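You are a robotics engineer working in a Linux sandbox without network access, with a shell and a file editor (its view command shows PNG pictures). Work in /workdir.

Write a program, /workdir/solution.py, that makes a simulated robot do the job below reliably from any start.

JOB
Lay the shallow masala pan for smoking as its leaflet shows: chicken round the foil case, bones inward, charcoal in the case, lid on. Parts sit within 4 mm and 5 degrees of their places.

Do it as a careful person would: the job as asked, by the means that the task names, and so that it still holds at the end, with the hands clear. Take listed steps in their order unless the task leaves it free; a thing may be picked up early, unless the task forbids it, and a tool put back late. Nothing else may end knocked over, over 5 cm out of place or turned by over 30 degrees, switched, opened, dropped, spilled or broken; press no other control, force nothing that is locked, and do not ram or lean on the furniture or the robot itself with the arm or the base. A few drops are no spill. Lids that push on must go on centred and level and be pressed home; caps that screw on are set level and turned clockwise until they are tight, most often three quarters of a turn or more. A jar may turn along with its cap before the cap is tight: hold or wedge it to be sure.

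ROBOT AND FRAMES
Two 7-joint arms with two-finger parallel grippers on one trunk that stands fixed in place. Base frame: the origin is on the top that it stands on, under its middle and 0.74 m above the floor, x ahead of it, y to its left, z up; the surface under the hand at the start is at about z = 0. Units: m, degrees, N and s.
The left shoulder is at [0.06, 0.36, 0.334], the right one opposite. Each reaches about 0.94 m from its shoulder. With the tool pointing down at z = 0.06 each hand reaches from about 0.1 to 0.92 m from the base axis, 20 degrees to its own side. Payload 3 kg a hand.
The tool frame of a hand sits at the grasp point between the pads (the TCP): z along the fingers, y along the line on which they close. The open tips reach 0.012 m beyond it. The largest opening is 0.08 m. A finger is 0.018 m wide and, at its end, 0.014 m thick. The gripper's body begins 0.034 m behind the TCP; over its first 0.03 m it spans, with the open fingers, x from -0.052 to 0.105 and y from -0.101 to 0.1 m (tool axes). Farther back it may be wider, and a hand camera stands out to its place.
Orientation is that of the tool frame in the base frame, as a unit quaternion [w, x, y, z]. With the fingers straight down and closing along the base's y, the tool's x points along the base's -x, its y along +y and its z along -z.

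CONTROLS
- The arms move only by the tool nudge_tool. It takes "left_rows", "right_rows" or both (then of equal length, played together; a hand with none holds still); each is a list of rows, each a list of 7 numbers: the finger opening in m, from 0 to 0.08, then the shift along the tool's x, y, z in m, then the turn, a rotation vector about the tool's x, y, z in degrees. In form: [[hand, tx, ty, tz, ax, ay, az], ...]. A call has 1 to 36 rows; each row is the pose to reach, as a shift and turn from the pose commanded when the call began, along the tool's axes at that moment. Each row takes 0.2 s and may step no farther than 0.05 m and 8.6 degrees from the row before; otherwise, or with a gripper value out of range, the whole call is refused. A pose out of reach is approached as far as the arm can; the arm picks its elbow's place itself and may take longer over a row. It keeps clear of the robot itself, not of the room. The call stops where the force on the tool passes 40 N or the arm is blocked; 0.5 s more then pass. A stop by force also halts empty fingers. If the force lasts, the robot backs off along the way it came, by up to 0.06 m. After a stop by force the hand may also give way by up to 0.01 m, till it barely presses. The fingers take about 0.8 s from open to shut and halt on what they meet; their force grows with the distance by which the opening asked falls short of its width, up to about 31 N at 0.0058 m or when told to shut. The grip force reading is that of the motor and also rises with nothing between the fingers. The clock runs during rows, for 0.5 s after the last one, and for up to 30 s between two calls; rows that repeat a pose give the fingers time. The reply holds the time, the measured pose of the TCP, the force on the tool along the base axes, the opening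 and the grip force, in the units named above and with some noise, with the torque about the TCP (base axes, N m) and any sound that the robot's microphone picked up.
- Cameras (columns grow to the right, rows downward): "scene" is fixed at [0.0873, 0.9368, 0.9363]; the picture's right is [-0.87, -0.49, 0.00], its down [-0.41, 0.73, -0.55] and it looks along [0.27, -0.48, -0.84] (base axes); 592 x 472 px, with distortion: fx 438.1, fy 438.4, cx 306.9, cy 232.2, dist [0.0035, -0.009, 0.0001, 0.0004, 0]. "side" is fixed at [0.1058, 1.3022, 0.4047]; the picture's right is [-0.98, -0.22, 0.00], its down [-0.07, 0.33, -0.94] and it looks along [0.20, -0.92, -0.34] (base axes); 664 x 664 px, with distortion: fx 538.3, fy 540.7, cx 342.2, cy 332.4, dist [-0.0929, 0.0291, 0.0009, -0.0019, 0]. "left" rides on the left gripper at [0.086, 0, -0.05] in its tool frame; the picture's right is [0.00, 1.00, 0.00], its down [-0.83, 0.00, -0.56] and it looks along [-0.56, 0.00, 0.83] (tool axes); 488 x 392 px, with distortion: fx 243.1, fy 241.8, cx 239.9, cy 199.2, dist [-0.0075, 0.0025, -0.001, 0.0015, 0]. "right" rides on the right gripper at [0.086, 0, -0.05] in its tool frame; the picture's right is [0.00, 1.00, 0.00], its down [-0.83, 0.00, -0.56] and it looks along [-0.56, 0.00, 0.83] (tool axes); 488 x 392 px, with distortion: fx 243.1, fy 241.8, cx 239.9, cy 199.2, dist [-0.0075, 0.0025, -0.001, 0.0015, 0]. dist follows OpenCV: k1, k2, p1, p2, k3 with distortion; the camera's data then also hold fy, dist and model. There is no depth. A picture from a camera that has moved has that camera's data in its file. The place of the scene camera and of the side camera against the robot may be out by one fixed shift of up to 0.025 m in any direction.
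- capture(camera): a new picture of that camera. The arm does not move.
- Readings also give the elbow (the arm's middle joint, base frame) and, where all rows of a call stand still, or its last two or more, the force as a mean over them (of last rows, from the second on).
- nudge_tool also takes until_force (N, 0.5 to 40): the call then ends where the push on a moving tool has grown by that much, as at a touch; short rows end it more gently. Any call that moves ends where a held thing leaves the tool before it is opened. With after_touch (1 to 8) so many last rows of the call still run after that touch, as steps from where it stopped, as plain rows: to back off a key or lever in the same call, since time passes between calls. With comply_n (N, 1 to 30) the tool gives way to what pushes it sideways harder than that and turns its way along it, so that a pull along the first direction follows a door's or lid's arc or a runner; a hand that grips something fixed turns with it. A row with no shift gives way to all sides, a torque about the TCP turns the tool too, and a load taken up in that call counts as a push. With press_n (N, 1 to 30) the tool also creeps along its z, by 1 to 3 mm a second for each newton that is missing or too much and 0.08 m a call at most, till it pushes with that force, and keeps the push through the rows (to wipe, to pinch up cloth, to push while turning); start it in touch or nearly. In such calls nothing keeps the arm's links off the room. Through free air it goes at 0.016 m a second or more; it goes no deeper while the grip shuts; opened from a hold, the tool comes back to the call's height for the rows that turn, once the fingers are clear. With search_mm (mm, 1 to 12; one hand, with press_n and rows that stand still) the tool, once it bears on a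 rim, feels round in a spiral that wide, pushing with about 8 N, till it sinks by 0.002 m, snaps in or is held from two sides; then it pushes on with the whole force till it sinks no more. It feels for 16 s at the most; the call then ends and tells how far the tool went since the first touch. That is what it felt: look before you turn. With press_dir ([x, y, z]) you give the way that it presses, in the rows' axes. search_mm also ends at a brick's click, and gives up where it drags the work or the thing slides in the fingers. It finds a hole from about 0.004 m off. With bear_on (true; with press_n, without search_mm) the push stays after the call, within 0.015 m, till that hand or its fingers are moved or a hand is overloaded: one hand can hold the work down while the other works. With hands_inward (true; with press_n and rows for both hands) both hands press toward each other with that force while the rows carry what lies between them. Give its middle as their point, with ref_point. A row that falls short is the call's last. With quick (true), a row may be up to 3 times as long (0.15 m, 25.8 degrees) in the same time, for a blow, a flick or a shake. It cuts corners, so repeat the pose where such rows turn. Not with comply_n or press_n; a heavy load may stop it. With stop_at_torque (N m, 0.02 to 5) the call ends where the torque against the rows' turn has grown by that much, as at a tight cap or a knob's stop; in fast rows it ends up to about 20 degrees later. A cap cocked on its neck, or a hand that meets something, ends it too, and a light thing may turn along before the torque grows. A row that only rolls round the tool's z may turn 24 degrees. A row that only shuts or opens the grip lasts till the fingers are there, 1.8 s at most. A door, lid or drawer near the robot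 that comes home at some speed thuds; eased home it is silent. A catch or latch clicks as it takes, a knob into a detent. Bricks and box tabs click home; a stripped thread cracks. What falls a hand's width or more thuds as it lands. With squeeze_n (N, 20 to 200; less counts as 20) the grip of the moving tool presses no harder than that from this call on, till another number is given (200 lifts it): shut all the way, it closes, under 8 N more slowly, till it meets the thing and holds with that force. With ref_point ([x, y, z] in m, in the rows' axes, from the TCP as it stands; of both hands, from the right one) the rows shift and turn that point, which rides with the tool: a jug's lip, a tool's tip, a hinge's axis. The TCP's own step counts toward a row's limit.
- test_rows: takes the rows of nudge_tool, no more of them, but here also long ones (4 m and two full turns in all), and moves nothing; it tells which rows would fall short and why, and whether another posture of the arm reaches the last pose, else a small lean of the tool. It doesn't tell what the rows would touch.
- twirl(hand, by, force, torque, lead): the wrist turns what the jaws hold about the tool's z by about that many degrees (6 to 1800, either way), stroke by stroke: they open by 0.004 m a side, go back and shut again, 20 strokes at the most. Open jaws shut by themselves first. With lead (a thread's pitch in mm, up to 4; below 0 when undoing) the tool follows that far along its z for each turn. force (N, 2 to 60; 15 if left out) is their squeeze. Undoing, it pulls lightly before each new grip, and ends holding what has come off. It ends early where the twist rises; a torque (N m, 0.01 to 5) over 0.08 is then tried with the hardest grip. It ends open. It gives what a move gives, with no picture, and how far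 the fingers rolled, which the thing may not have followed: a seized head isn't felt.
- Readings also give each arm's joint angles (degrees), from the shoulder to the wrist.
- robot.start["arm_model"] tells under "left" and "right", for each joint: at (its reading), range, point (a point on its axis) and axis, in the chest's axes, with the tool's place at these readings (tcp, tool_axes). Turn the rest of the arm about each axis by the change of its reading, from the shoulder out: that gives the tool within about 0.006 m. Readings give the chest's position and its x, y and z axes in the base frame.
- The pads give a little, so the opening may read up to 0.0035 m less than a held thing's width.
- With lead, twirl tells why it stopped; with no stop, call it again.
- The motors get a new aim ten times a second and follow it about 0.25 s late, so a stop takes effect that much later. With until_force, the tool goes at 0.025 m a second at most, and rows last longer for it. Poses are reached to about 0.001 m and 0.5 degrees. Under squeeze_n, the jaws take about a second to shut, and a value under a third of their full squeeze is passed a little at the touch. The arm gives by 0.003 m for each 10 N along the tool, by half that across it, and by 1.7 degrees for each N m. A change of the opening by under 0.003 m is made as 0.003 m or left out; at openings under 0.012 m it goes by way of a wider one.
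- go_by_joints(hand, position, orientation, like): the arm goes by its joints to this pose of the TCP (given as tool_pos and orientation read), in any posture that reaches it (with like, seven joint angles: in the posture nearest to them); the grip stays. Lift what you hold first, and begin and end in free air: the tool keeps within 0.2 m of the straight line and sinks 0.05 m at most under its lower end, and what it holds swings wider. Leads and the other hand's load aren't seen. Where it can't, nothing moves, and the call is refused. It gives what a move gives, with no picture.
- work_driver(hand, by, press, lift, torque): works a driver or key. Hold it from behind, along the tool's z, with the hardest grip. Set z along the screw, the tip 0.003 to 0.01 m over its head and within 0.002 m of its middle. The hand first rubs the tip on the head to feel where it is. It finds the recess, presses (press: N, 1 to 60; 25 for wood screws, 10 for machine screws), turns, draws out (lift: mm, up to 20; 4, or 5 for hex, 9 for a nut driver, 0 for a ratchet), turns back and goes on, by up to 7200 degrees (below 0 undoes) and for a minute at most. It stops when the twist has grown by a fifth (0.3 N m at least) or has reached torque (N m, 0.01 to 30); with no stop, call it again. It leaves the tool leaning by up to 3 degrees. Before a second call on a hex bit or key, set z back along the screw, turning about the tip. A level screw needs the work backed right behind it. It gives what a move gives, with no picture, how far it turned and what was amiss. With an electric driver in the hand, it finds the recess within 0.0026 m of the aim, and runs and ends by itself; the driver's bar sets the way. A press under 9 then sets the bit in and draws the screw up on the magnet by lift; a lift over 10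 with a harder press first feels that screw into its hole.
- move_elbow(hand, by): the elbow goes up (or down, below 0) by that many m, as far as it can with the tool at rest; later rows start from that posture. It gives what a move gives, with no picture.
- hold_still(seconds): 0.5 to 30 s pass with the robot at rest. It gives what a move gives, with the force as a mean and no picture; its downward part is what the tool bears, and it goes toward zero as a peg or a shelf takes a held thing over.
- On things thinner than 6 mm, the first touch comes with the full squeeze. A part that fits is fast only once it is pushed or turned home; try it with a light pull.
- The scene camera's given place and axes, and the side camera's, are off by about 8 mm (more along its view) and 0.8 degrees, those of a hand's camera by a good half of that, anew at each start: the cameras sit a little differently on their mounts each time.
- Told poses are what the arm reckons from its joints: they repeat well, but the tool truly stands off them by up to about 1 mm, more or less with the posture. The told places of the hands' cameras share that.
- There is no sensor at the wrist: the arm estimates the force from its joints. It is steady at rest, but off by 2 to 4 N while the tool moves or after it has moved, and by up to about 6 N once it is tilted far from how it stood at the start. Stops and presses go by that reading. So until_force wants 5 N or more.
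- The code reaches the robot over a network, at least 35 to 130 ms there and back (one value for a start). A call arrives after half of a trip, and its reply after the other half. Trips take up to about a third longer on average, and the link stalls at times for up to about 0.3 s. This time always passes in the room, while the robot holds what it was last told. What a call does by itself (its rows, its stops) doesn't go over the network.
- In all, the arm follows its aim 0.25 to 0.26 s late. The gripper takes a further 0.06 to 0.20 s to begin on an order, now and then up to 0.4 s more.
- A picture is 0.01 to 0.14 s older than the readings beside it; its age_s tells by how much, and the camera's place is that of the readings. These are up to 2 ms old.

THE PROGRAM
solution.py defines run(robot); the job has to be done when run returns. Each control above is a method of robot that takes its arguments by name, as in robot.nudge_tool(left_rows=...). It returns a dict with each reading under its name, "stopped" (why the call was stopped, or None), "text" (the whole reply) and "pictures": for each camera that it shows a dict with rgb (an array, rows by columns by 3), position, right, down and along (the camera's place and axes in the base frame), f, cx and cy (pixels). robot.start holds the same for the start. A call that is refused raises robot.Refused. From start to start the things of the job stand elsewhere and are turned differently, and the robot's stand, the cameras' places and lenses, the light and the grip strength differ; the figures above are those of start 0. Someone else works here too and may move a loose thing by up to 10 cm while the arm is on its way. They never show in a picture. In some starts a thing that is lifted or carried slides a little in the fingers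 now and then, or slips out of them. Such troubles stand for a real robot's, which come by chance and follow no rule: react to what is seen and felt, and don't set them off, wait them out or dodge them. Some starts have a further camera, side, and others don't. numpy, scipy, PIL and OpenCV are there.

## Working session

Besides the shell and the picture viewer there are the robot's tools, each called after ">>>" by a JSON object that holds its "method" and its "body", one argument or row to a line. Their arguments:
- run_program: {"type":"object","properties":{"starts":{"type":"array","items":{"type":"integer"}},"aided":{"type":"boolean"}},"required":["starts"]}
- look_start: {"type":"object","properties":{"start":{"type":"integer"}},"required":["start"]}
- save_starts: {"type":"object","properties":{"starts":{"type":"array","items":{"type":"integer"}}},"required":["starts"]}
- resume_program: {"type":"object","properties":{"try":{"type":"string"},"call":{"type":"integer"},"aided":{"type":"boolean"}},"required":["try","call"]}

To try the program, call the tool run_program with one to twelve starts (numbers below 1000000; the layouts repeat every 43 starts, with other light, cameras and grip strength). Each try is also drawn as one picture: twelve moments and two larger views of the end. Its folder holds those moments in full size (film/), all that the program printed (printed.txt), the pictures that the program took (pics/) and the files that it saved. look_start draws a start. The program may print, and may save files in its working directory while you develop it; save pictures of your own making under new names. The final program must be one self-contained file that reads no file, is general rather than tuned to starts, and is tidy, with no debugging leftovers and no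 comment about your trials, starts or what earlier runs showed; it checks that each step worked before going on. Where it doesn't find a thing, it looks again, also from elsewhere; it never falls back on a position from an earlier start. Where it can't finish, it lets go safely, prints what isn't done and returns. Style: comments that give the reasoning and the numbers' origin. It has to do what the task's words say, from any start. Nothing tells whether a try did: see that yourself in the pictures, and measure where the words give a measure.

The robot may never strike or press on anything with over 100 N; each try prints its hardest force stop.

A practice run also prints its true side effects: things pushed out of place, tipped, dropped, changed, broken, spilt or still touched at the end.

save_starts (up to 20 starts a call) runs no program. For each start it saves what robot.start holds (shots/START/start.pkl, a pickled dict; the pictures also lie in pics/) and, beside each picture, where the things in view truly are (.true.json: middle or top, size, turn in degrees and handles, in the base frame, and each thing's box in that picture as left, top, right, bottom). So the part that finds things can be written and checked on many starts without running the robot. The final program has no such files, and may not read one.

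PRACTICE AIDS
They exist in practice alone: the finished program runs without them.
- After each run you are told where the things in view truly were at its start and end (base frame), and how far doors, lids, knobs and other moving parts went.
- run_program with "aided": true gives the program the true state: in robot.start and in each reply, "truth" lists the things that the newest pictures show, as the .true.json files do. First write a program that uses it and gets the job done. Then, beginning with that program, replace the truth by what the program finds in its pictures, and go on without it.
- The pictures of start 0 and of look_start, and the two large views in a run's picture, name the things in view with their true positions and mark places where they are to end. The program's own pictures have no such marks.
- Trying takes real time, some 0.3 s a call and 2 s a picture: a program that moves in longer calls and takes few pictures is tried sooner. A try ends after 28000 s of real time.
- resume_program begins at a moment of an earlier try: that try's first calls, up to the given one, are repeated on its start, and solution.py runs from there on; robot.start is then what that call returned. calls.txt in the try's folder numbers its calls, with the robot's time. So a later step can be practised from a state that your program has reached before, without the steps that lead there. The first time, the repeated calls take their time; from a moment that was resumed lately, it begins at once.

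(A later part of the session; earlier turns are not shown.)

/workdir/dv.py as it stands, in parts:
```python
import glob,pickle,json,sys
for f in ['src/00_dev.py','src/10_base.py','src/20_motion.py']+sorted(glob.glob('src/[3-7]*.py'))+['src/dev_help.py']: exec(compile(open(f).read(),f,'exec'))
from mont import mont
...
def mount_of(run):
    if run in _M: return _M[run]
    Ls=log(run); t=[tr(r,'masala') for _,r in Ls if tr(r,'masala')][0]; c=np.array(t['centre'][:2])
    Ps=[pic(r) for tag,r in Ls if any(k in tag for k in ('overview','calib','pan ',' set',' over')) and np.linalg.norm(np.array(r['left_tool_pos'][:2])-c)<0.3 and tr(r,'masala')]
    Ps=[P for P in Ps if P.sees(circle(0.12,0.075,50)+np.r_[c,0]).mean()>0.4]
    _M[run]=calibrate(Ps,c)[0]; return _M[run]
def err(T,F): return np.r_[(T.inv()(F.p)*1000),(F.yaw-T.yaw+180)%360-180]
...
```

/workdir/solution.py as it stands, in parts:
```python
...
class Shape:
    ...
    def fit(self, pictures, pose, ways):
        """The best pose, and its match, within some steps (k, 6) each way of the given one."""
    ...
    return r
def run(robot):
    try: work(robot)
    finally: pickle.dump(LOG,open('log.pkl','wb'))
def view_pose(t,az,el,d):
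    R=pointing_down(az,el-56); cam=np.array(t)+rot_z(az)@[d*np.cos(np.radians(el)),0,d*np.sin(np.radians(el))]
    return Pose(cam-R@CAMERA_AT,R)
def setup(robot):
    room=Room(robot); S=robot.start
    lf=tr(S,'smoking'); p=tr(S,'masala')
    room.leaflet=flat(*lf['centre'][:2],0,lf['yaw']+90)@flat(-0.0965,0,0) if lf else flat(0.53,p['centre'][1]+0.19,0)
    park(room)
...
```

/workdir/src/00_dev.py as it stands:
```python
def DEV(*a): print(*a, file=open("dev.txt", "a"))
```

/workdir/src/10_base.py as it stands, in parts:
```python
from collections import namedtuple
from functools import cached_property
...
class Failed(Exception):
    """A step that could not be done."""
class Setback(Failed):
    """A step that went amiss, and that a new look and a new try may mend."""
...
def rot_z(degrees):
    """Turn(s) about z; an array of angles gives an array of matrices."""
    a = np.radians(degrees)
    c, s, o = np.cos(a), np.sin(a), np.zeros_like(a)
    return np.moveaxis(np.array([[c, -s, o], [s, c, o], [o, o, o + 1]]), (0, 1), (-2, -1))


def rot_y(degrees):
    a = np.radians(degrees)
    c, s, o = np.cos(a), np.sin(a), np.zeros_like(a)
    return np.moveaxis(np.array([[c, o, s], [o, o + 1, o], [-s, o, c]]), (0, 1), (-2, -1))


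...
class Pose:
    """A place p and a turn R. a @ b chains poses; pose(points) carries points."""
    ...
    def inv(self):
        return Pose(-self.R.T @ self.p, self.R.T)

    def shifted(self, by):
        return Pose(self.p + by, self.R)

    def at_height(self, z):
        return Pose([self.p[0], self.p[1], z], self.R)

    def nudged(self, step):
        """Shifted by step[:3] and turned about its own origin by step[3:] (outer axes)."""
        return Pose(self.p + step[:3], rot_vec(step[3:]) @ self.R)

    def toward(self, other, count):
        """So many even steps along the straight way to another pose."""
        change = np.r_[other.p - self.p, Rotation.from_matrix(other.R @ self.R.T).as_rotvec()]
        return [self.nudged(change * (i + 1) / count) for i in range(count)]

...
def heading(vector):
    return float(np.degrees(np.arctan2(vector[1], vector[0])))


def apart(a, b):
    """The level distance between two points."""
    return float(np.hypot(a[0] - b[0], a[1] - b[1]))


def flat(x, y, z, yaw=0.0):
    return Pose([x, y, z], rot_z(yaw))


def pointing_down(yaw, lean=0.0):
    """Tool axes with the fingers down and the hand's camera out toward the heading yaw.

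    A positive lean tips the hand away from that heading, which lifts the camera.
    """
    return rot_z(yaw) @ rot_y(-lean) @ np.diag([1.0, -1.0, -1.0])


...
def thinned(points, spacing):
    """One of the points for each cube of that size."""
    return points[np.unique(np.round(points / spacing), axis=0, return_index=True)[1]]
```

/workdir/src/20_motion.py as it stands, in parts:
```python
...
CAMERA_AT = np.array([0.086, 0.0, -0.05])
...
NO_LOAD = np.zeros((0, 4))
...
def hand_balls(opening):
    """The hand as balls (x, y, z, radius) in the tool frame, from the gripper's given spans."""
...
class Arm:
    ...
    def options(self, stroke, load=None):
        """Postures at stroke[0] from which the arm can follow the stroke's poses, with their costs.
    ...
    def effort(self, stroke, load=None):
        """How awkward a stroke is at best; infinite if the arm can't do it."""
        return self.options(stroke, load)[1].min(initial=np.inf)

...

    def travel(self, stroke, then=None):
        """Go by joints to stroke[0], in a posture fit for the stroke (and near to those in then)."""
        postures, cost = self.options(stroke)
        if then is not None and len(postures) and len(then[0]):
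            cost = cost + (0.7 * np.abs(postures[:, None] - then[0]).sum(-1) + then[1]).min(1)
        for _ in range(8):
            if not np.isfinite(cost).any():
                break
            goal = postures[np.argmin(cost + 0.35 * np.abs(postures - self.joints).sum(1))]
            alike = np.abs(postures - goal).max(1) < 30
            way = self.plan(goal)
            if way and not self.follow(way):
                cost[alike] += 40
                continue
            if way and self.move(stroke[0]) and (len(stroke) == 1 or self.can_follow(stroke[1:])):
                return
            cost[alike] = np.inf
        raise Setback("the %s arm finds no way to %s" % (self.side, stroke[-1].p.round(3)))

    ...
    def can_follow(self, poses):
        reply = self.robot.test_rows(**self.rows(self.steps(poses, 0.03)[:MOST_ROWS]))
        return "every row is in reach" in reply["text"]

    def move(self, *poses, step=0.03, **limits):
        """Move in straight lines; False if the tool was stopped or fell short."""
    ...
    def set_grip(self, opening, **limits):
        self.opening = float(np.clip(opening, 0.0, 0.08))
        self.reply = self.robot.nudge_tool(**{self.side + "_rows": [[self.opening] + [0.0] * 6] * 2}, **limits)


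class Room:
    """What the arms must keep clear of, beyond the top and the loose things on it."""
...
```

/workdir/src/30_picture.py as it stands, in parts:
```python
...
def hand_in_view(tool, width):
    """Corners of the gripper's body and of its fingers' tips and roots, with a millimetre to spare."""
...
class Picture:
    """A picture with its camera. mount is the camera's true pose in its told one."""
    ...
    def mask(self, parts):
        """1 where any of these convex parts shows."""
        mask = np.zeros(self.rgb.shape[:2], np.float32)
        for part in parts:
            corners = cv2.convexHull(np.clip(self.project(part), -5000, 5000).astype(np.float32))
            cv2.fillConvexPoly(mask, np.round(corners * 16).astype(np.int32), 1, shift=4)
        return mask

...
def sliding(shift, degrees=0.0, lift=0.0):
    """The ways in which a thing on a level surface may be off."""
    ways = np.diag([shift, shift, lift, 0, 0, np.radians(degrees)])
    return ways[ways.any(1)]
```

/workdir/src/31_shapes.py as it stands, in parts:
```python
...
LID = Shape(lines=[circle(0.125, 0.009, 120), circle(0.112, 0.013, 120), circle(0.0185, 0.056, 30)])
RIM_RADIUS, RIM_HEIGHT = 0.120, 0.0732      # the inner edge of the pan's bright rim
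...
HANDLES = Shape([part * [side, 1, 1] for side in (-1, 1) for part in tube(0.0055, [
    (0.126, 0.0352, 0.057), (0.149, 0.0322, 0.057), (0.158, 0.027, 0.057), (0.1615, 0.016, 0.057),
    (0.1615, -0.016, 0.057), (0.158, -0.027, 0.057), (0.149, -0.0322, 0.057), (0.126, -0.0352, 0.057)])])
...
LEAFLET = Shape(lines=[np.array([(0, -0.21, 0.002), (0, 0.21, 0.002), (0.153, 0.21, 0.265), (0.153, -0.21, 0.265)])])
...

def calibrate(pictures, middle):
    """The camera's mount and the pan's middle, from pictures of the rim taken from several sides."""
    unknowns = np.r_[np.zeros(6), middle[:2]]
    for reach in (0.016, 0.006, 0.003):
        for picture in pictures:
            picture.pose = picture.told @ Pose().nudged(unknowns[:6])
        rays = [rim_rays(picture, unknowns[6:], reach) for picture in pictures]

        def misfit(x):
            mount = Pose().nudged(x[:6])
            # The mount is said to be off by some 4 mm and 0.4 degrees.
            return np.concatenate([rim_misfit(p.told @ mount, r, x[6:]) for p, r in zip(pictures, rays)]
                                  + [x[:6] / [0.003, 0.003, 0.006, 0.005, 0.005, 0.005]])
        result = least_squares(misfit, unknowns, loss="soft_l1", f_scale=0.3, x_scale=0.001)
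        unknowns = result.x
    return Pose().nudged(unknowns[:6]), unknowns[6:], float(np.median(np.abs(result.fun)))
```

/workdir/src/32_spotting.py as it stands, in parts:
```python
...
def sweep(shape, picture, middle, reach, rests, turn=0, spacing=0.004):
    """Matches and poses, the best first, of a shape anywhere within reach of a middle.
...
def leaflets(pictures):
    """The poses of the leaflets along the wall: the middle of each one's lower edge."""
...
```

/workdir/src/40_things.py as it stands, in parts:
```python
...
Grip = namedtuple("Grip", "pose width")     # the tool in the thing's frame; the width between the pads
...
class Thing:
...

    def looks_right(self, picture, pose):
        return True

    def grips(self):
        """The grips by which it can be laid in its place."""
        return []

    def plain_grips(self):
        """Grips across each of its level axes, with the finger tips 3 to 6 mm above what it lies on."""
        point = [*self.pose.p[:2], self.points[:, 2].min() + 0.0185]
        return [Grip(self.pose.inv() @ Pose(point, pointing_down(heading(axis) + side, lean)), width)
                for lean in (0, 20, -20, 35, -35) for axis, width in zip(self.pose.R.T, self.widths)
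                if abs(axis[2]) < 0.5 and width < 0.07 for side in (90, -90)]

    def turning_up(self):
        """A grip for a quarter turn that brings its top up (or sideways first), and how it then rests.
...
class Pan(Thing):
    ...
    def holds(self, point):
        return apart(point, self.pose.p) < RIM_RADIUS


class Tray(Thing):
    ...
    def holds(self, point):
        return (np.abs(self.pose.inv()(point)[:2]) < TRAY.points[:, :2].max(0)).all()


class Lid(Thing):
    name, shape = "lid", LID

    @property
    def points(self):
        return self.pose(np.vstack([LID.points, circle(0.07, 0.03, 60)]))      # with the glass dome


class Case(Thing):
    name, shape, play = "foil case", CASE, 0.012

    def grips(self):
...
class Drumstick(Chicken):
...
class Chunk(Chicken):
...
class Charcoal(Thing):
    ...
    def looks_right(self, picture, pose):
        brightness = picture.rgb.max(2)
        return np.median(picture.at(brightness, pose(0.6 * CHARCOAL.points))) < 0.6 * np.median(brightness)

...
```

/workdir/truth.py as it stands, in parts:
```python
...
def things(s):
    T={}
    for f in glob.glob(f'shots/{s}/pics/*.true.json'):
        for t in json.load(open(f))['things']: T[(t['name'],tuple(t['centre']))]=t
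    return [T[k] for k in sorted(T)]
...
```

```bash
cd /workdir; cat > src/41_eyes.py <<'EOF'


# ---------------------------------------------------------------- looking

HEADINGS = (180, 135, 225, 90, 270, 45, 315, 0)     # of the hand's camera; toward the robot is easiest
OVERVIEWS = ((0.40, 0.30, 0.62), (0.38, 0.70, 0.55), (0.38, -0.10, 0.55))      # places of the camera
FAR = 0.33              # from here a picture shows 0.2 all round, twice as far as a thing may be moved
SEEN, FOUND = 0.6, 0.8  # the least match of a thing where it is expected, and anywhere else


def easiest(choices, cost, enough=40):
    """The first choice that costs little enough, else the cheapest; None if all are impossible."""
    best, least = None, np.inf
    for choice in choices:
        price = cost(choice)
        if price < least:
            best, least = choice, price
        if least < enough:
            break
    return best


def viewing(camera, yaw, elevation):
    """The tool pose that has the camera at a place, looking down so steeply away from the heading yaw."""
    axes = pointing_down(yaw, elevation - 56)       # the camera looks in toward the fingers by 34 degrees
    return Pose(camera - axes @ CAMERA_AT, axes)


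class Scene:
    """The things of the job, found and followed with the camera on the working hand."""

    def __init__(self, robot, arm):
        self.robot, self.arm = robot, arm
        self.mount = Pose()
        self.pan, self.tray, self.lid, self.case, self.charcoal = Pan(), Tray(), Lid(), Case(), Charcoal()
        self.chicken = [Drumstick() for _ in range(6)] + [Chunk() for _ in range(3)]
        self.things = [self.pan, self.tray, self.lid, self.case, self.charcoal, *self.chicken]

    # -- what lies where

    def others(self, thing):
        return [other for other in self.things if other is not thing and other.pose is not None]

    def base(self, thing, point):
        """The pan or the tray, if a thing at this point lies on it."""
        for base in (self.pan, self.tray):
            if base.pose is not None and thing not in (self.pan, self.tray, self.lid) and base.holds(point):
                return base
        return None

    def ground(self, thing, point):
        """The point under this one on which a thing would lie."""
        z = {self.pan: MASALA, self.tray: TRAY_FLOOR, None: 0.0}[self.base(thing, point)]
        if self.case in self.others(thing) and apart(point, self.case.pose.p) < 0.025:
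            z += CASE_FLOOR
        return np.array([point[0], point[1], z])

    def put(self, thing, pose):
        """Note a thing's pose; what lies on the pan or the tray goes along with it."""
        for other in [other for other in self.others(thing) if self.base(other, other.pose.p) is thing]:
            other.pose = pose @ thing.pose.inv() @ other.pose
        thing.pose = pose

    def is_free(self, thing, pose, picture):
        """Whether a likeness of the thing is neither a drawing on a leaflet nor another thing."""
        drawn = picture.mask([leaflet(LEAFLET.lines[0]) for leaflet in self.arm.room.leaflets])
        if picture.at(drawn, pose.p[None])[0] > 0.5:
            return False
        for other in self.others(thing):
            if thing in (self.pan, self.tray, self.lid):
                taken = 0.2 * (other in (self.pan, self.tray, self.lid))
            else:
                taken = {self.pan: 0, self.tray: 0, self.lid: 0.125, self.case: 0.03 * (thing is not self.charcoal)}.get(other, 0.03)
            if apart(pose.p, other.pose.p) < taken:
                return False
        return True

    # -- pictures

    def picture(self):
        data = self.robot.capture(camera=self.arm.side)["pictures"][self.arm.side]
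        return Picture(data, self.mount, hand_in_view(self.arm.pose, self.arm.width))

    def look_at(self, point, distance, elevation=80, headings=HEADINGS):
        """A picture of a point from the first of these sides that the arm reaches with ease."""
        views = [viewing(point + rot_z(yaw) @ rot_y(-elevation) @ [distance, 0, 0], yaw, elevation) for yaw in headings]
        view = easiest(views, lambda view: self.arm.effort([view]), 80)
        if view is None:
            raise Setback("there is no view of %s" % np.round(point, 2))
        self.arm.travel([view])
        return self.picture()

    def overviews(self):
        pictures = []
        for camera in OVERVIEWS:
            self.arm.travel([viewing(camera, 180, 78)])
            pictures.append(self.picture())
        return pictures

    # -- finding

    def survey(self):
        """Calibrate the camera on the pan, then find the leaflets and all the things."""
        overviews = self.overviews()
        self.find(self.pan, overviews)
        pictures = [self.look_at(self.pan.pose.p + rot_z(yaw) @ [-0.03, 0, RIM_HEIGHT], 0.25, 63, (yaw, yaw + 25, yaw - 25))
                    for yaw in (180, 90, 270)]
        self.mount, middle = calibrate(pictures + overviews[:1], self.pan.pose.p)
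        for picture in pictures + overviews:
            picture.pose = picture.told @ self.mount
        self.pan.pose = HANDLES.fit(pictures, flat(*middle, 0, self.pan.pose.yaw), sliding(0, 6))[1]
        self.arm.room.leaflets = leaflets(overviews)
        for thing in (self.lid, self.case, self.charcoal):
            self.find(thing, overviews)
        picture = self.find(self.tray, overviews)
        self.spot(self.chicken, picture, self.tray.pose.p)
        for piece in self.chicken:
            if piece.pose is None:
                self.find(piece)

    def spot(self, things, picture, middle):
        """Give these things the best matches round a point that no other thing has."""
        kinds = {type(thing): thing for thing in things}.values()
        for _, pose, kind in best_first((match, pose, kind) for kind in kinds
                                        for match, pose in kind.sweep(picture, self.ground(kind, middle), 0.2)
                                        if match > FOUND):
            thing = next((thing for thing in things if type(thing) is type(kind) and thing.pose is None), None)
            if thing and self.is_free(thing, pose, picture) and thing.looks_right(picture, pose):
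                thing.pose = pose

    def places_to_look(self, thing, last, overviews):
        """Where it was; then where it seems to be from high above; then everywhere."""
        if last is not None:
            yield last.p
        hints = best_first((score, pose) for picture in overviews or self.overviews()
                           for score, pose in thing.hints(picture, picture.pose.p * [0.9, 1, 0])
                           if self.is_free(thing, pose, picture))
        yield from [pose.p for _, pose in hints[:4]]
        yield from [base.pose.p for base in (self.tray, self.pan) if base.pose is not None]
        yield from [np.array([x, y, 0]) for y in (0.3, 0.55, 0.05, 0.8, -0.2) for x in (0.52, 0.25)]

    def find(self, thing, overviews=None):
        """Look for a thing till it is found; returns the picture that shows it."""
        last = thing.pose
        if last is not None and self.base(thing, last.p):
            self.find(self.base(thing, last.p))      # that may be what was moved
            last = thing.pose
        for point in self.places_to_look(thing, last, overviews):
            try:
                picture = self.look_at(self.ground(thing, point), FAR)
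                likely = [pose for match, pose in thing.sweep(picture, self.ground(thing, point), 0.2)
                          if match > SEEN and self.is_free(thing, pose, picture) and thing.looks_right(picture, pose)]
                for pose in likely[:2]:
                    if self.confirm(thing, pose, picture):
                        return picture
            except Setback:
                continue
        raise Failed("the %s is nowhere to be seen" % thing.name)

    def confirm(self, thing, pose, far):
        """Look from nearer and from the side: only the thing itself matches in both pictures."""
        ground = self.ground(thing, pose.p)
        if thing in (self.pan, self.tray, self.lid):
            pictures = [far] if apart(far.pose.p, ground) < 0.09 else [self.look_at(ground, FAR)]
            match, pose = thing.shape.fit(pictures, pose, sliding(0.02, 4 * (thing is self.tray), 0.02 * (thing is self.pan)))
            if thing is self.pan:
                pose = HANDLES.fit(pictures, flat(*pose.p, thing.pose.yaw if thing.pose else 0), sliding(0, 88), 5)[1].at_height(0)
            elif thing is self.tray:
                # It looks the same turned about: take the heading nearest to the former one.
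                pose = min((pose, pose @ flat(0, 0, 0, 180)), key=lambda pose: pose.gap(thing.pose or Pose())[1])
        else:
            near = self.look_at(ground + [0, 0, 0.015], 0.22, 80 if self.pan.holds(ground) else 58)
            fits = []
            for i, rest in enumerate(thing.rests):
                for _, pose in thing.sweep(near, ground, 0.016, [rest])[:1]:
                    match, pose = thing.shape.fit([near, far], pose, sliding(0.003, 5 * bool(thing.turn)))
                    fits.append((match * (1 if i < thing.usual else 0.88), pose))
            match, pose = best_first(fits + [(0, pose)])[0]
        if match > FOUND:
            self.put(thing, pose)
        return match > FOUND

    def see(self, thing, pictures, shift, degrees):
        """Refine a thing's pose; it must be about where it is thought to be."""
        match, pose = thing.shape.fit(pictures, thing.pose, sliding(shift, degrees * bool(thing.turn)))
        if match < SEEN:
            raise Setback("it is not where it was")
        thing.pose = pose

    def check(self, base, picture):
        """Whether the pan or the tray still stands where it did; if not, it is looked for."""
        match, pose = base.shape.fit([picture], base.pose, sliding(0.008))
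        if match > SEEN and apart(pose.p, base.pose.p) < (0.0025 if base is self.pan else 0.008):
            return True
        self.find(base)
        return False
EOF
cat > src/42_cook.py <<'EOF'


# ---------------------------------------------------------------- the job

PARKED = Pose([0.20, -0.70, 0.42], pointing_down(90))       # the right hand, out of the left arm's way
HOVER, LOW = 0.10, 0.04     # heights over a grip: clear of all loose things, and for a last look
TOUCH = 7                   # N; the force reading itself wanders by 4
SQUEEZE = 20                # N, the gentlest grip there is


class Cook:
    """Lays the pan with the left hand, which reaches all the things."""

    def __init__(self, robot):
        self.room = Room(robot)
        self.arm = self.room.arms["left"]
        self.scene = Scene(robot, self.arm)
        self.hold = None        # the held thing's pose in the tool frame
        self.laid = []          # things and their places in the pan

    # -- choosing grips and ways

    def opening(self, thing, grip, pose):
        """In the pan there is just room to open as far as for letting go."""
        return min(grip.width + (thing.play + 0.001 if self.scene.pan.holds(pose.p) else 0.014), 0.08)

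    def strokes(self, tool):
        """Ways down to a tool pose. By the pan's wall they start farther in, where the arm has more room."""
        inward = (self.scene.pan.pose.p - tool.p) * [1, 1, 0]
        if 0.05 < np.linalg.norm(inward) < RIM_RADIUS:
            inward /= np.linalg.norm(inward)
            return [[tool.shifted(shift * inward + [0, 0, HOVER]), tool.shifted(0.002 * inward + [0, 0, LOW]), tool]
                    for shift in (0.005, 0.05)]
        return [[tool.shifted([0, 0, HOVER]), tool.shifted([0, 0, LOW]), tool]]

    def stroke(self, tool):
        strokes = self.strokes(tool)
        return len(strokes) > 1 and easiest(strokes, self.arm.effort) or strokes[0]

    def gap(self, thing, centres, radii):
        """The least gap to the other things of balls that come straight down to these centres."""
        points = np.vstack([other.points for other in self.scene.others(thing)])
        points = points[cdist(points[:, :2], centres[:1, :2])[:, 0] < 0.3]
        above = np.maximum(centres[:, 2:] - points[:, 2], 0)
        return (np.hypot(cdist(centres[:, :2], points[:, :2]), above) - radii[:, None]).min(initial=1.0)

    def cost(self, thing, grip, pose):
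        """How awkward it is to come down to a grip on a thing in this pose; infinite if it can't be done."""
        tool, balls = pose @ grip.pose, hand_balls(self.opening(thing, grip, pose))
        gap = self.gap(thing, tool(balls[:, :3]), balls[:, 3])
        # The balls are 2 mm fuller than the fingers, which only just fit between the laid pieces.
        if gap < -0.003:
            return np.inf
        crowding = 0 if self.scene.pan.holds(pose.p) and gap > -0.002 else 12000 * max(0, 0.006 - gap)
        return crowding + min(self.arm.effort(stroke, NO_LOAD) for stroke in self.strokes(tool))

    # -- taking and setting down

    def go(self, *poses, **how):
        if not self.arm.move(*poses, **how):
            raise Setback("the hand was held up")

    def take(self, thing, grip):
        """Come down on a thing, looking twice on the way, and grip it."""
        arm, scene = self.arm, self.scene
        arm.set_grip(self.opening(thing, grip, thing.pose))
        arm.travel(self.stroke(thing.pose @ grip.pose))
        scene.see(thing, [scene.picture()], 0.008, 10)
        self.go(self.stroke(thing.pose @ grip.pose)[1])
        scene.see(thing, [scene.picture()], 0.004, 6)
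        hover, low, tool = self.stroke(thing.pose @ grip.pose)
        self.go(low)
        self.go(tool, step=0.005, until_force=TOUCH + 2)
        arm.set_grip(0, squeeze_n=SQUEEZE)
        if abs(arm.width - grip.width) > 0.006:
            raise Setback("the fingers closed to %.3f m, not %.3f" % (arm.width, grip.width))
        # The pads have pulled it into line with them.
        scene.see(thing, [scene.picture()], 0.003, 6)
        self.hold = arm.pose.inv() @ thing.pose
        points = thinned(self.hold(thing.shape.points), 0.4 * thing.shape.size)
        arm.load, arm.held_width = np.c_[points, np.full(len(points), 0.003)], arm.width
        self.go(low, hover)

    def set_down(self, thing, base, place):
        """Set the held thing at a place on the pan or the tray, let go, and see where it has come to lie."""
        arm, scene = self.arm, self.scene
        for _ in range(3):
            hover, low, tool = stroke = self.stroke(base.pose @ place @ self.hold.inv())
            arm.travel(stroke)
            if scene.check(base, scene.picture()):
                break
        else:
            raise Failed("the %s can't be placed by sight" % base.name)
        self.go(low, tool.shifted([0, 0, 0.008]))
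        arm.move(tool, step=0.002, until_force=TOUCH)
        if arm.pose.p[2] > tool.p[2] + 0.005:
            raise Setback("something is in the way")
        thing.pose, arm.load = base.pose @ place, NO_LOAD
        arm.set_grip(arm.width + (thing.play if base is scene.pan else 0.012))
        if thing is scene.charcoal and base is scene.pan:
            self.right_charcoal(tool)
        self.go(low, step=0.01)
        pictures = [scene.picture()]
        self.go(hover)
        pictures.append(scene.picture())
        scene.see(thing, pictures, 0.005, 8)

    def right_charcoal(self, tool):
        """Let go, it tends to tip; a finger rocks it back past plumb and eases it onto its level foot."""
        centred = tool.shifted([0, 0, 0.0005])
        self.go(centred.shifted(-0.006 * self.scene.charcoal.pose.R @ Charcoal.TIPS), centred, step=0.001)

    def let_go(self):
        """Lower what is held till it is borne, open the fingers and rise clear of the things."""
        arm = self.arm
        if len(arm.load):
            lowest = arm.aim(arm.load[:, :3])[:, 2].min()
            arm.load = NO_LOAD
            arm.move(arm.aim.shifted([0, 0, -lowest]), step=0.004, until_force=TOUCH)
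        if arm.opening == 0:
            arm.set_grip(arm.width + 0.009)
        if arm.aim.p[2] < 0.13:
            arm.move(arm.aim.at_height(0.13), step=0.015)

    # -- laying

    def by_way_of_tray(self, thing, grips, rest, onward):
        """Move a thing to a free place on the tray where it rests so and one of the onward grips will do."""
        tray = self.scene.tray
        grips = sorted(grips, key=lambda grip: self.cost(thing, grip, thing.pose) // 60)
        grips = [grip for grip in grips if np.isfinite(self.cost(thing, grip, thing.pose))]
        places = [flat(x, y, TRAY_FLOOR, yaw) @ rest for yaw in (0, 45, -45, 90, -90, 135, -135, 180)
                  for y in (0.055, 0, -0.055) for x in (0, 0.085, -0.085)]
        points = thinned(thing.shape.points, 0.008)

        def cost(choice):
            grip, pose = choice[0], tray.pose @ choice[1]
            if self.gap(thing, pose(points), np.full(len(points), 0.004)) < 0.004:
                return np.inf
            price = self.cost(thing, grip, pose)
            return price + min(self.cost(thing, after, pose) for after in onward(pose)) if np.isfinite(price) else price
        choice = easiest([(grip, place) for grip in grips[:3] for place in places], cost, 70)
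        if choice is None:
            raise Setback("there is no way to take hold of it")
        self.take(thing, choice[0])
        self.set_down(thing, tray, choice[1])

    def advance(self, thing, place):
        """One move toward a thing's place: straight there, or to the tray to get a better hold of it."""
        pan = self.scene.pan

        def onward(pose):
            there = copy(thing)
            there.pose = pose
            return there.grips() if there.upright else [there.turning_up()[0]]
        # A round thing may be turned as suits the arm.
        places = [place @ flat(0, 0, 0, yaw) for yaw in ([0] if thing.turn else range(0, 360, 45))]
        grip = easiest(onward(thing.pose), lambda grip: self.cost(thing, grip, thing.pose) + (
            self.cost(thing, grip, pan.pose @ place) if thing.turn and thing.upright else 0))
        if grip is None or (thing.turn and self.cost(thing, grip, thing.pose) > 150 and not pan.holds(thing.pose.p)):
            rest = Pose([0, 0, thing.pose.p[2] - thing.points[:, 2].min()], rot_z(-thing.pose.yaw) @ thing.pose.R)
            self.by_way_of_tray(thing, thing.plain_grips(), rest, onward)
        elif not thing.upright:
            self.by_way_of_tray(thing, [grip], thing.turning_up()[1], onward)
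        else:
            self.take(thing, grip)
            self.set_down(thing, pan, easiest(places, lambda place: self.cost(thing, grip, pan.pose @ place)) or place)

    def sits(self, thing, place, distance, degrees):
        off = thing.pose.gap(self.scene.pan.pose @ place)
        return off[0] < distance and (off[1] < degrees or not thing.turn)

    def lay(self, thing, place):
        """Move a thing till it is seen in its place, to half of what is allowed."""
        for _ in range(10):
            try:
                self.advance(thing, place)
            except Setback as trouble:
                print("%s: %s" % (thing.name, trouble))
                self.let_go()
                self.scene.find(thing)
            if self.sits(thing, place, 0.0022, 3):
                return
        raise Failed("the %s is not in its place" % thing.name)

    def work(self):
        scene = self.scene
        self.room.arms["right"].travel([PARKED])
        self.arm.set_grip(0.08)
        scene.survey()
        for kind, place in STEPS:
            waiting = [thing for thing in scene.things if type(thing) is kind and thing not in dict(self.laid)]
            thing = min(waiting, key=lambda thing: self.cost(thing, thing.grips()[0], thing.pose))
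            self.lay(thing, place)
            self.laid.append((thing, place))
EOF
sed -i 's/^from collections import namedtuple$/from collections import namedtuple\nfrom copy import copy/' src/10_base.py
python3 - <<'EOF'
s=open('/workdir/src/31_shapes.py').read()
s=s.replace("    return Pose().nudged(unknowns[:6]), unknowns[6:], float(np.median(np.abs(result.fun)))","    if np.median(np.abs(result.fun)) > 0.5:\n        raise Setback(\"the pictures of the pan don't agree\")\n    return Pose().nudged(unknowns[:6]), unknowns[6:]")
open('/workdir/src/31_shapes.py','w').write(s)
EOF
sed -i 's/_M\[run\]=calibrate(Ps,c)\[0\]/_M[run]=calibrate(Ps,c)[0]/' dv.py; cat runs/026_start172/calls.txt | head -12 | cut -c1-250; ls runs/026_start172/pics | head -8; cat runs/026_start172/pics/*left.json | head -c 700
```

```text
1 2.4 s go_by_joints
2 4.2 s go_by_joints
3 6.6 s go_by_joints
4 8.2 s nudge_tool
5 9.2 s nudge_tool
6 10.7 s go_by_joints
7 12.2 s go_by_joints
8 14.4 s go_by_joints
9 15.9 s nudge_tool
10 16.0 s capture
11 17.5 s go_by_joints
12 19.0 s go_by_joints
000_left.json
000_left.png
000_right.json
000_right.png
000_scene.json
000_scene.png
000_side.json
000_side.png
{"position": [-0.0178, 0.7796, 0.4094], "right": [-0.0027, 1.0, -0.0002], "down": [0.8261, 0.0023, 0.5634], "along": [0.5634, 0.0014, -0.8261], "f": 243.1, "cx": 239.9, "cy": 199.2, "fy": 241.8, "dist": [-0.0075, 0.0025, -0.001, 0.0015, 0], "model": "radial", "age_s": 0.024}{"position": [0.4003, 0.2992, 0.6211], "right": [-0.002, 1.0, -0.0058], "down": [0.9769, 0.0031, 0.2134], "along": [0.2134, -0.0052, -0.9769], "f": 243.1, "cx": 239.9, "cy": 199.2, "fy": 241.8, "dist": [-0.0075, 0.0025, -0.001, 0.0015, 0], "model": "radial", "age_s": 0.051}{"position": [0.2533, 0.5106, 0.2918], "right": [0.4265, 0.9045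, 0.0007], "down": [0.7824, -0.3692, 0.5016], "along": [0.454, -0.2134, -0.8651], "f": 2
```

```bash
cd /workdir; python3 - <<'EOF'
s=open('src/40_things.py').read()
s=s.replace('''    def looks_right(self, picture, pose):
        return True
''','''    def looks_right(self, picture, pose):
        return True

    def settlings(self):
        """The poses into which it may settle where it is."""
        return [self.pose]
''')
s=s.replace('''    def grips(self):
        # By its top,''','''    def settlings(self):
        if not self.upright:
            return [self.pose]
        return [Pose(self.pose.p, rot_z(self.pose.yaw) @ rest.R) for rest in self.rests[1:3]]

    def grips(self):
        # By its top,''')
s=s.replace('''    name, shape = "lid", LID
''','''    name, shape, play = "lid", LID, 0.014
''').replace('''# with the glass dome
''','''# with the glass dome

    def grips(self):
        # By the knob. Near the arm's own column, the hand has to lean away from it.
        return [Grip(Pose([0, 0, 0.05], pointing_down(yaw, lean)), 0.037) for lean in (25, 0) for yaw in HEADINGS]
''')
s+='''LID_SEAT = Pose([0, 0, 0.067])
'''
open('src/40_things.py','w').write(s)
s=open('src/41_eyes.py').read()
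s=s.replace('''        match, pose = thing.shape.fit(pictures, thing.pose, sliding(shift, degrees * bool(thing.turn)))
''','''        ways = sliding(shift, degrees * bool(thing.turn))
        match, pose = best_first(thing.shape.fit(pictures, pose, ways) for pose in thing.settlings())[0]
''')
s=s.replace('''    def overviews(self):''','''    def look_into_pan(self, distance):
        return [self.look_at(self.pan.pose.p + [0, 0, 0.025], distance, 78, headings)
                for headings in ((180, 150, 210), (90, 270, 60, 300))]

    def overviews(self):''')
open('src/41_eyes.py','w').write(s)
s=open('src/20_motion.py').read()
a=s.index("    def travel("); b=s.index("        for _ in range(8):")
s=s[:a]+'''    def travel(self, stroke):
        """Go by joints to stroke[0], in a posture from which the arm can follow the whole stroke."""
        distance, angle = self.aim.gap(stroke[0])
        if distance < 0.02 and angle < 15 and self.can_follow(stroke) and self.move(stroke[0]):
            return
        postures, cost = self.options(stroke)
'''+s[b:]
open('src/20_motion.py','w').write(s)
s=open('src/42_cook.py').read()
s=s.replace('''    def take(self, thing, grip):
        """Come down on a thing, looking twice on the way, and grip it."""''','''    def take(self, thing, grip, onward=()):
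        """Come down on a thing, looking twice on the way, grip it and lift it."""''')
s=s.replace("        arm.travel(self.stroke(thing.pose @ grip.pose))\n","        arm.travel([*self.stroke(thing.pose @ grip.pose), *onward])\n")
s=s.replace("arm.set_grip(0, squeeze_n=SQUEEZE)","arm.set_grip(0, squeeze_n=200 if thing is scene.lid else SQUEEZE)")
s=s.replace('''        if thing is scene.charcoal and base is scene.pan:
            self.right_charcoal(tool)
        self.go(low, step=0.01)
        pictures = [scene.picture()]
        self.go(hover)
        pictures.append(scene.picture())
''','''        if thing is scene.charcoal and base is scene.pan:
            self.right_charcoal(tool)
            self.go(low, hover, step=0.01)
            pictures = scene.look_into_pan(0.2)     # the case hides its foot from the side
        else:
            self.go(low, step=0.01)
            pictures = [scene.picture()]
            self.go(hover)
            pictures.append(scene.picture())
''')
s=s.replace('''    def sits(self''','''    def cover(self):
        """Carry the lid level, in straight lines that keep it off the arm's column, and set it on."""
        arm, lid, pan = self.arm, self.scene.lid, self.scene.pan

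        def carry(choice):
            grip, place = choice
            start, end = lid.pose @ grip.pose, pan.pose @ place @ grip.pose
            hover = end.shifted([0, 0, HOVER])
            via = start.at_height(hover.p[2]).toward(hover, 2)[0]
            out = (via.p - arm.shoulder) * [1, 1, 0]
            return [start.shifted([0, 0, HOVER]), via.shifted(out * max(0, 0.33 / np.linalg.norm(out) - 1)), hover, end]

        def cost(choice):
            price = self.cost(lid, choice[0], lid.pose)
            return price + arm.effort([lid.pose.shifted([0, 0, HOVER]) @ choice[0].pose, lid.pose @ choice[0].pose,
                                       *carry(choice)]) if np.isfinite(price) else price
        # The hand turns about as the arm swings round its column.
        swing = heading(pan.pose.p - arm.shoulder) - heading(lid.pose.p - arm.shoulder)
        choice = easiest([(grip, LID_SEAT @ flat(0, 0, 0, share * swing - pan.pose.yaw))
                          for share in (1, 0.5, 0) for grip in lid.grips()], cost, 90)
        if choice is None:
            raise Setback("there is no way to carry it")
        way = carry(choice)
        self.take(lid, choice[0], way)
        arm.move(*way[1:-1], step=0.02)
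        self.set_down(lid, pan, choice[1])

    def sits(self''')
s=s.replace('''                self.advance(thing, place)
''','''                self.cover() if thing is self.scene.lid else self.advance(thing, place)
''')
s=s.replace('''    def work(self):''','''    def inspect(self):
        """See from above that what has been laid still sits, and put right what doesn't."""
        scene = self.scene
        pictures = scene.look_into_pan(0.24)
        if not scene.check(scene.pan, pictures[0]):
            pictures = scene.look_into_pan(0.24)
        amiss = []
        for thing, place in self.laid:
            try:
                scene.see(thing, pictures, 0.004, 6)
            except Setback:
                scene.find(thing)
            if not self.sits(thing, place, 0.0032, 4):
                amiss.append((thing, place))
        for thing, place in amiss:
            self.lay(thing, place)

    def work(self):''')
s=s.replace('''            self.lay(thing, place)
            self.laid.append((thing, place))
''','''            if thing is scene.charcoal:
                self.inspect()
            self.lay(thing, place)
            self.laid.append((thing, place))
        self.inspect()
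        self.lay(scene.lid, LID_SEAT)
''')
s=s.replace('''            thing = min(waiting, key=lambda thing: self.cost(thing, thing.grips()[0], thing.pose))
''','''            thing = min(waiting, key=lambda thing: self.cost(thing, thing.grips()[0], thing.pose))
''')
s+='''

def run(robot):
    cook = Cook(robot)
    try:
        cook.work()
    except Failed as trouble:
        print("Not done:", trouble)
        cook.let_go()
'''
open('src/42_cook.py','w').write(s)
EOF
cat > src/dev_run.py <<'EOF'


# ================================================================ development harness (not in the final file)
import pickle, time, traceback, sys
np.set_printoptions(suppress=True, linewidth=220)
LOG = []; STATE = dict(calls=0, truth=[], clock=0, tag='')
def DEV(*a): print("%d %.0fs" % (STATE['calls'], STATE['clock']), *a, file=open("dev.txt", "a"))
class Proxy:
    def __init__(s, robot): s.r = robot; s.start = robot.start; s.Refused = robot.Refused
    def __getattr__(s, name):
        f = getattr(s.r, name)
        def call(**k):
            STATE['calls'] += 1
            try: r = f(**k)
            except s.Refused as e: DEV('   REFUSED', name, str(e)[:200]); raise
            STATE['clock'] = r.get('clock', STATE['clock'])
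            if name == 'capture':
                STATE['truth'] = r.get('truth', []); who = [fr.name for fr in traceback.extract_stack() if fr.name in TAGS]
                d = {k_: v for k_, v in dict(COOK[0].arm.reply, **r).items() if k_ != 'pictures'}
                d['pictures'] = {c: dict(p, rgb=cv2.imencode('.png', np.asarray(p['rgb'], np.uint8))[1] if False else None) for c, p in r['pictures'].items()}
                d['mount'] = (COOK[0].scene.mount.p, COOK[0].scene.mount.R); d['call'] = STATE['calls']
                LOG.append(('/'.join(who), d)); DEV('   picture', len(LOG), '/'.join(who))
            elif name == 'test_rows':
                if 'every row' not in r['text']: DEV('   test', r['text'][:260])
            else:
                side = k.get('hand') or ('left' if 'left_rows' in k else 'right')
                DEV('     ', name[:5], r[side + '_tool_pos'], np.round(r[side + '_joint angles']).astype(int).tolist(), r[side + '_ft_force'], r[side + '_grip_width'], 'STOPPED ' + str(r['stopped']) if r['stopped'] else '', {a: b for a, b in k.items() if a in ('until_force',)} or '', r['text'][r['text'].find('sound'):][:80] if 'sound' in r['text'] else '')
            return r
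        return call
TAGS = ('survey', 'find', 'confirm', 'take', 'set_down', 'inspect', 'overviews', 'look_into_pan', 'check'); COOK = []
KEY = {'pan': 'masala', 'foil case': 'case', 'chunk': 'thigh'}
def against(thing, pose=None):
    pose = pose or thing.pose
    if pose is None: return 'none'
    T = [t for t in STATE['truth'] if KEY.get(thing.name, thing.name) in t['name']]
    o = '%s yaw %.1f tilt %.0f' % (pose.p.round(4), pose.yaw, np.degrees(np.arccos(min(1, pose.R[2, 2]))))
    if not T: return o
    t = min(T, key=lambda t: apart(t['centre'], pose.p)); e = (pose.p - t['centre']) * 1000
    return o + ' ERR %.1f %.1f yaw %.1f (true z %.4f tilt %s)' % (e[0], e[1], (pose.yaw - t['yaw'] + 180) % 360 - 180 if thing.turn or thing.name == 'pan' else 0, t['centre'][2], t['tilt'])
def wrap(cls, name, before=None, after=None):
    f = getattr(cls, name)
    def g(self, *a, **k):
        if before: before(self, *a)
        try: r = f(self, *a, **k)
        except Failed as e: DEV('  !!', name, e, 'match %.2f' % STATE.get('match', 0)); raise
        if after: after(self, r, *a)
        return r
    g.__name__ = name; setattr(cls, name, g)
def _fit(s, r, *a): STATE['match'] = r[0]; STATE['fits'] = (STATE.get('fits', []) + [round(r[0], 2)])[-2:]; STATE['fit'] = r[1]
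wrap(Shape, 'fit', after=_fit)
wrap(Scene, 'see', after=lambda s, r, t, *a: DEV('  see', t.name, STATE['fits'][-len(t.settlings()):], against(t)))
wrap(Scene, 'confirm', after=lambda s, r, t, p, *a: DEV('  confirm', t.name, r, STATE['fits'], against(t) if r else against(t, p)))
wrap(Scene, 'check', after=lambda s, r, t, *a: DEV('  check', t.name, r, '%.2f' % STATE['match'], ((STATE['fit'].p - t.pose.p) * 1000).round(1), against(t)))
wrap(Scene, 'find', before=lambda s, t, *a: DEV(' FIND', t.name))
wrap(Scene, 'spot', after=lambda s, r, ts, *a: [DEV('  spot', t.name, against(t)) for t in ts])
wrap(Scene, 'survey', after=lambda s, r: DEV('SURVEYED mount', (s.mount.p * 1000).round(1), Rotation.from_matrix(s.mount.R).as_rotvec(degrees=True).round(2), 'pan', against(s.pan), 'leaflets', [l.p.round(2) for l in s.arm.room.leaflets]))
def _grip(t, g): w = t.pose @ g.pose; return 'yaw %.0f lean %.0f width %.3f' % (w.yaw, np.degrees(np.arcsin(w.R[2, 0])), g.width)
wrap(Cook, 'take', before=lambda s, t, g, *a: DEV(' TAKE', t.name, t.pose.p.round(3), _grip(t, g), 'cost %.0f' % s.cost(t, g, t.pose)))
def _off(s, r, t, base, place):
    e = (base.pose @ place).inv() @ t.pose; o = 'seen %s %s' % ((e.p * 1000).round(1), Rotation.from_matrix(e.R).as_rotvec(degrees=True).round(1))
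    T = [u for u in STATE['truth'] if KEY.get(t.name, t.name) in u['name']]; P = [u for u in STATE['truth'] if 'masala' in u['name']]
    if T and P and base is s.scene.pan:
        u = min(T, key=lambda u: apart(u['centre'], t.pose.p)); G = flat(*P[0]['centre'][:2], 0, (P[0]['yaw'] + 90) % 180 - 90) @ place
        o += ' TRUE %s yaw %.0f tilt %s' % ((G.inv()(u['centre']) * 1000).round(1), (u['yaw'] - G.yaw + 180) % 360 - 180 if t.turn else 0, u['tilt'])
    DEV(' LAID' if base is s.scene.pan else ' STAGED', t.name, o)
wrap(Cook, 'set_down', before=lambda s, t, b, p: DEV(' SET', t.name, b.name, p.p.round(3), round(p.yaw)), after=_off)
wrap(Cook, 'lay', before=lambda s, t, p: DEV('LAY', t.name))
wrap(Cook, 'inspect', before=lambda s: DEV('INSPECT'))
wrap(Cook, 'advance'); wrap(Cook, 'cover')
_init = Cook.__init__
def _init2(s, robot): _init(s, robot); COOK.append(s)
Cook.__init__ = _init2
_run = run
def run(robot):
    t0 = time.time()
    try: _run(Proxy(robot))
    finally: pickle.dump(LOG, open('log.pkl', 'wb')); DEV('END real %.0f cpu %.0f' % (time.time() - t0, time.process_time()))
EOF
cat > build.sh <<'EOF'
#!/bin/bash
# build.sh [final]
cd /workdir; cat src/10_base.py src/20_motion.py src/3*.py src/4*.py > final.py
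if [ "$1" = final ]; then cp final.py solution.py; else cat final.py src/dev_run.py $1 > solution.py; fi
python3 -m py_compile solution.py; python3 -m pyflakes final.py 2>/dev/null; wc -l solution.py
EOF
chmod +x build.sh; ./build.sh
```

```text
1459 solution.py
```

>>> {"method": "run_program", "body": {
  "starts": [11],
  "aided": true
}}

```text
start 11: the program ran to its end; ended at 424 s after 366 calls; force stops 4, the hardest at 40 N; side effects: none; picture: runs/027_start11/film.png
truly, at the start (base frame, m): shallow masala pan middle [0.3, 0.464, 0.038], turned -1.0 degrees; marinated drumstick middle [0.263, 0.807, 0.019], turned -8.0 degrees; marinated drumstick middle [0.259, 0.739, 0.019], turned -8.0 degrees; marinated thigh chunk middle [0.253, 0.671, 0.02], turned -8.0 degrees; marinated drumstick middle [0.361, 0.8, 0.019], turned -4.0 degrees; marinated drumstick middle [0.356, 0.732, 0.019], turned -4.0 degrees; marinated thigh chunk middle [0.351, 0.664, 0.02], turned -4.0 degrees; marinated drumstick middle [0.459, 0.793, 0.019], turned 0.0 degrees; marinated drumstick middle [0.454, 0.725, 0.019], turned 0.0 degrees; marinated thigh chunk middle [0.449, 0.657, 0.02], turned 0.0 degrees; pleated foil case middle [0.556, 0.354, 0.015], turned 68.0 degrees; charcoal chunk middle [0.659, 0.229, 0.012], turned 151.0 degrees; domed pan lid middle [0.249, 0.154, 0.029], turned 163.0 degrees; green tikka cube middle [0.446, -0.055, 0.026], turned -83.0 degrees; orange tikka cube middle [0.378, -0.055, 0.026], turned -97.0 degrees; green tikka cube middle [0.446, -0.125, 0.026], turned -97.0 degrees
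truly, at the end (base frame, m): shallow masala pan middle [0.302, 0.464, 0.038], turned -1.0 degrees; marinated drumstick middle [0.263, 0.807, 0.019], turned -8.0 degrees; marinated drumstick middle [0.259, 0.739, 0.019], turned -8.0 degrees; marinated thigh chunk middle [0.253, 0.671, 0.02], turned -8.0 degrees; marinated drumstick middle [0.361, 0.8, 0.019], turned -4.0 degrees; marinated drumstick middle [0.356, 0.732, 0.019], turned -4.0 degrees; marinated thigh chunk middle [0.351, 0.664, 0.02], turned -4.0 degrees; marinated drumstick middle [0.459, 0.793, 0.019], turned 0.0 degrees; marinated drumstick middle [0.454, 0.725, 0.019], turned 0.0 degrees; marinated thigh chunk middle [0.449, 0.657, 0.02], turned 0.0 degrees; pleated foil case middle [0.304, 0.468, 0.023], turned 63.0 degrees; charcoal chunk middle [0.659, 0.229, 0.012], turned 151.0 degrees; domed pan lid middle [0.249, 0.154, 0.029], turned 163.0 degrees; steel chicken tray middle [0.355, 0.731, 0.006], turned -94.0 degrees; smoking leaflet middle [0.629, 0.65, 0.133], turned -90.0 degrees; three-armed handle middle [0.337, -0.66, 0.016], turned -90.0 degrees
truly, parts that move: light switch rocker turns from -7 (shut) to 7 (open) degrees: 7 at the start, 7 to 7 on the way, 7 at the end
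foil case: the hand was held up
foil case: the hand was held up
foil case: the hand was held up
foil case: the hand was held up
foil case: the hand was held up
foil case: the hand was held up
foil case: the hand was held up
foil case: the hand was held up
foil case: the hand was held up
Not done: the foil case is not in its place
```

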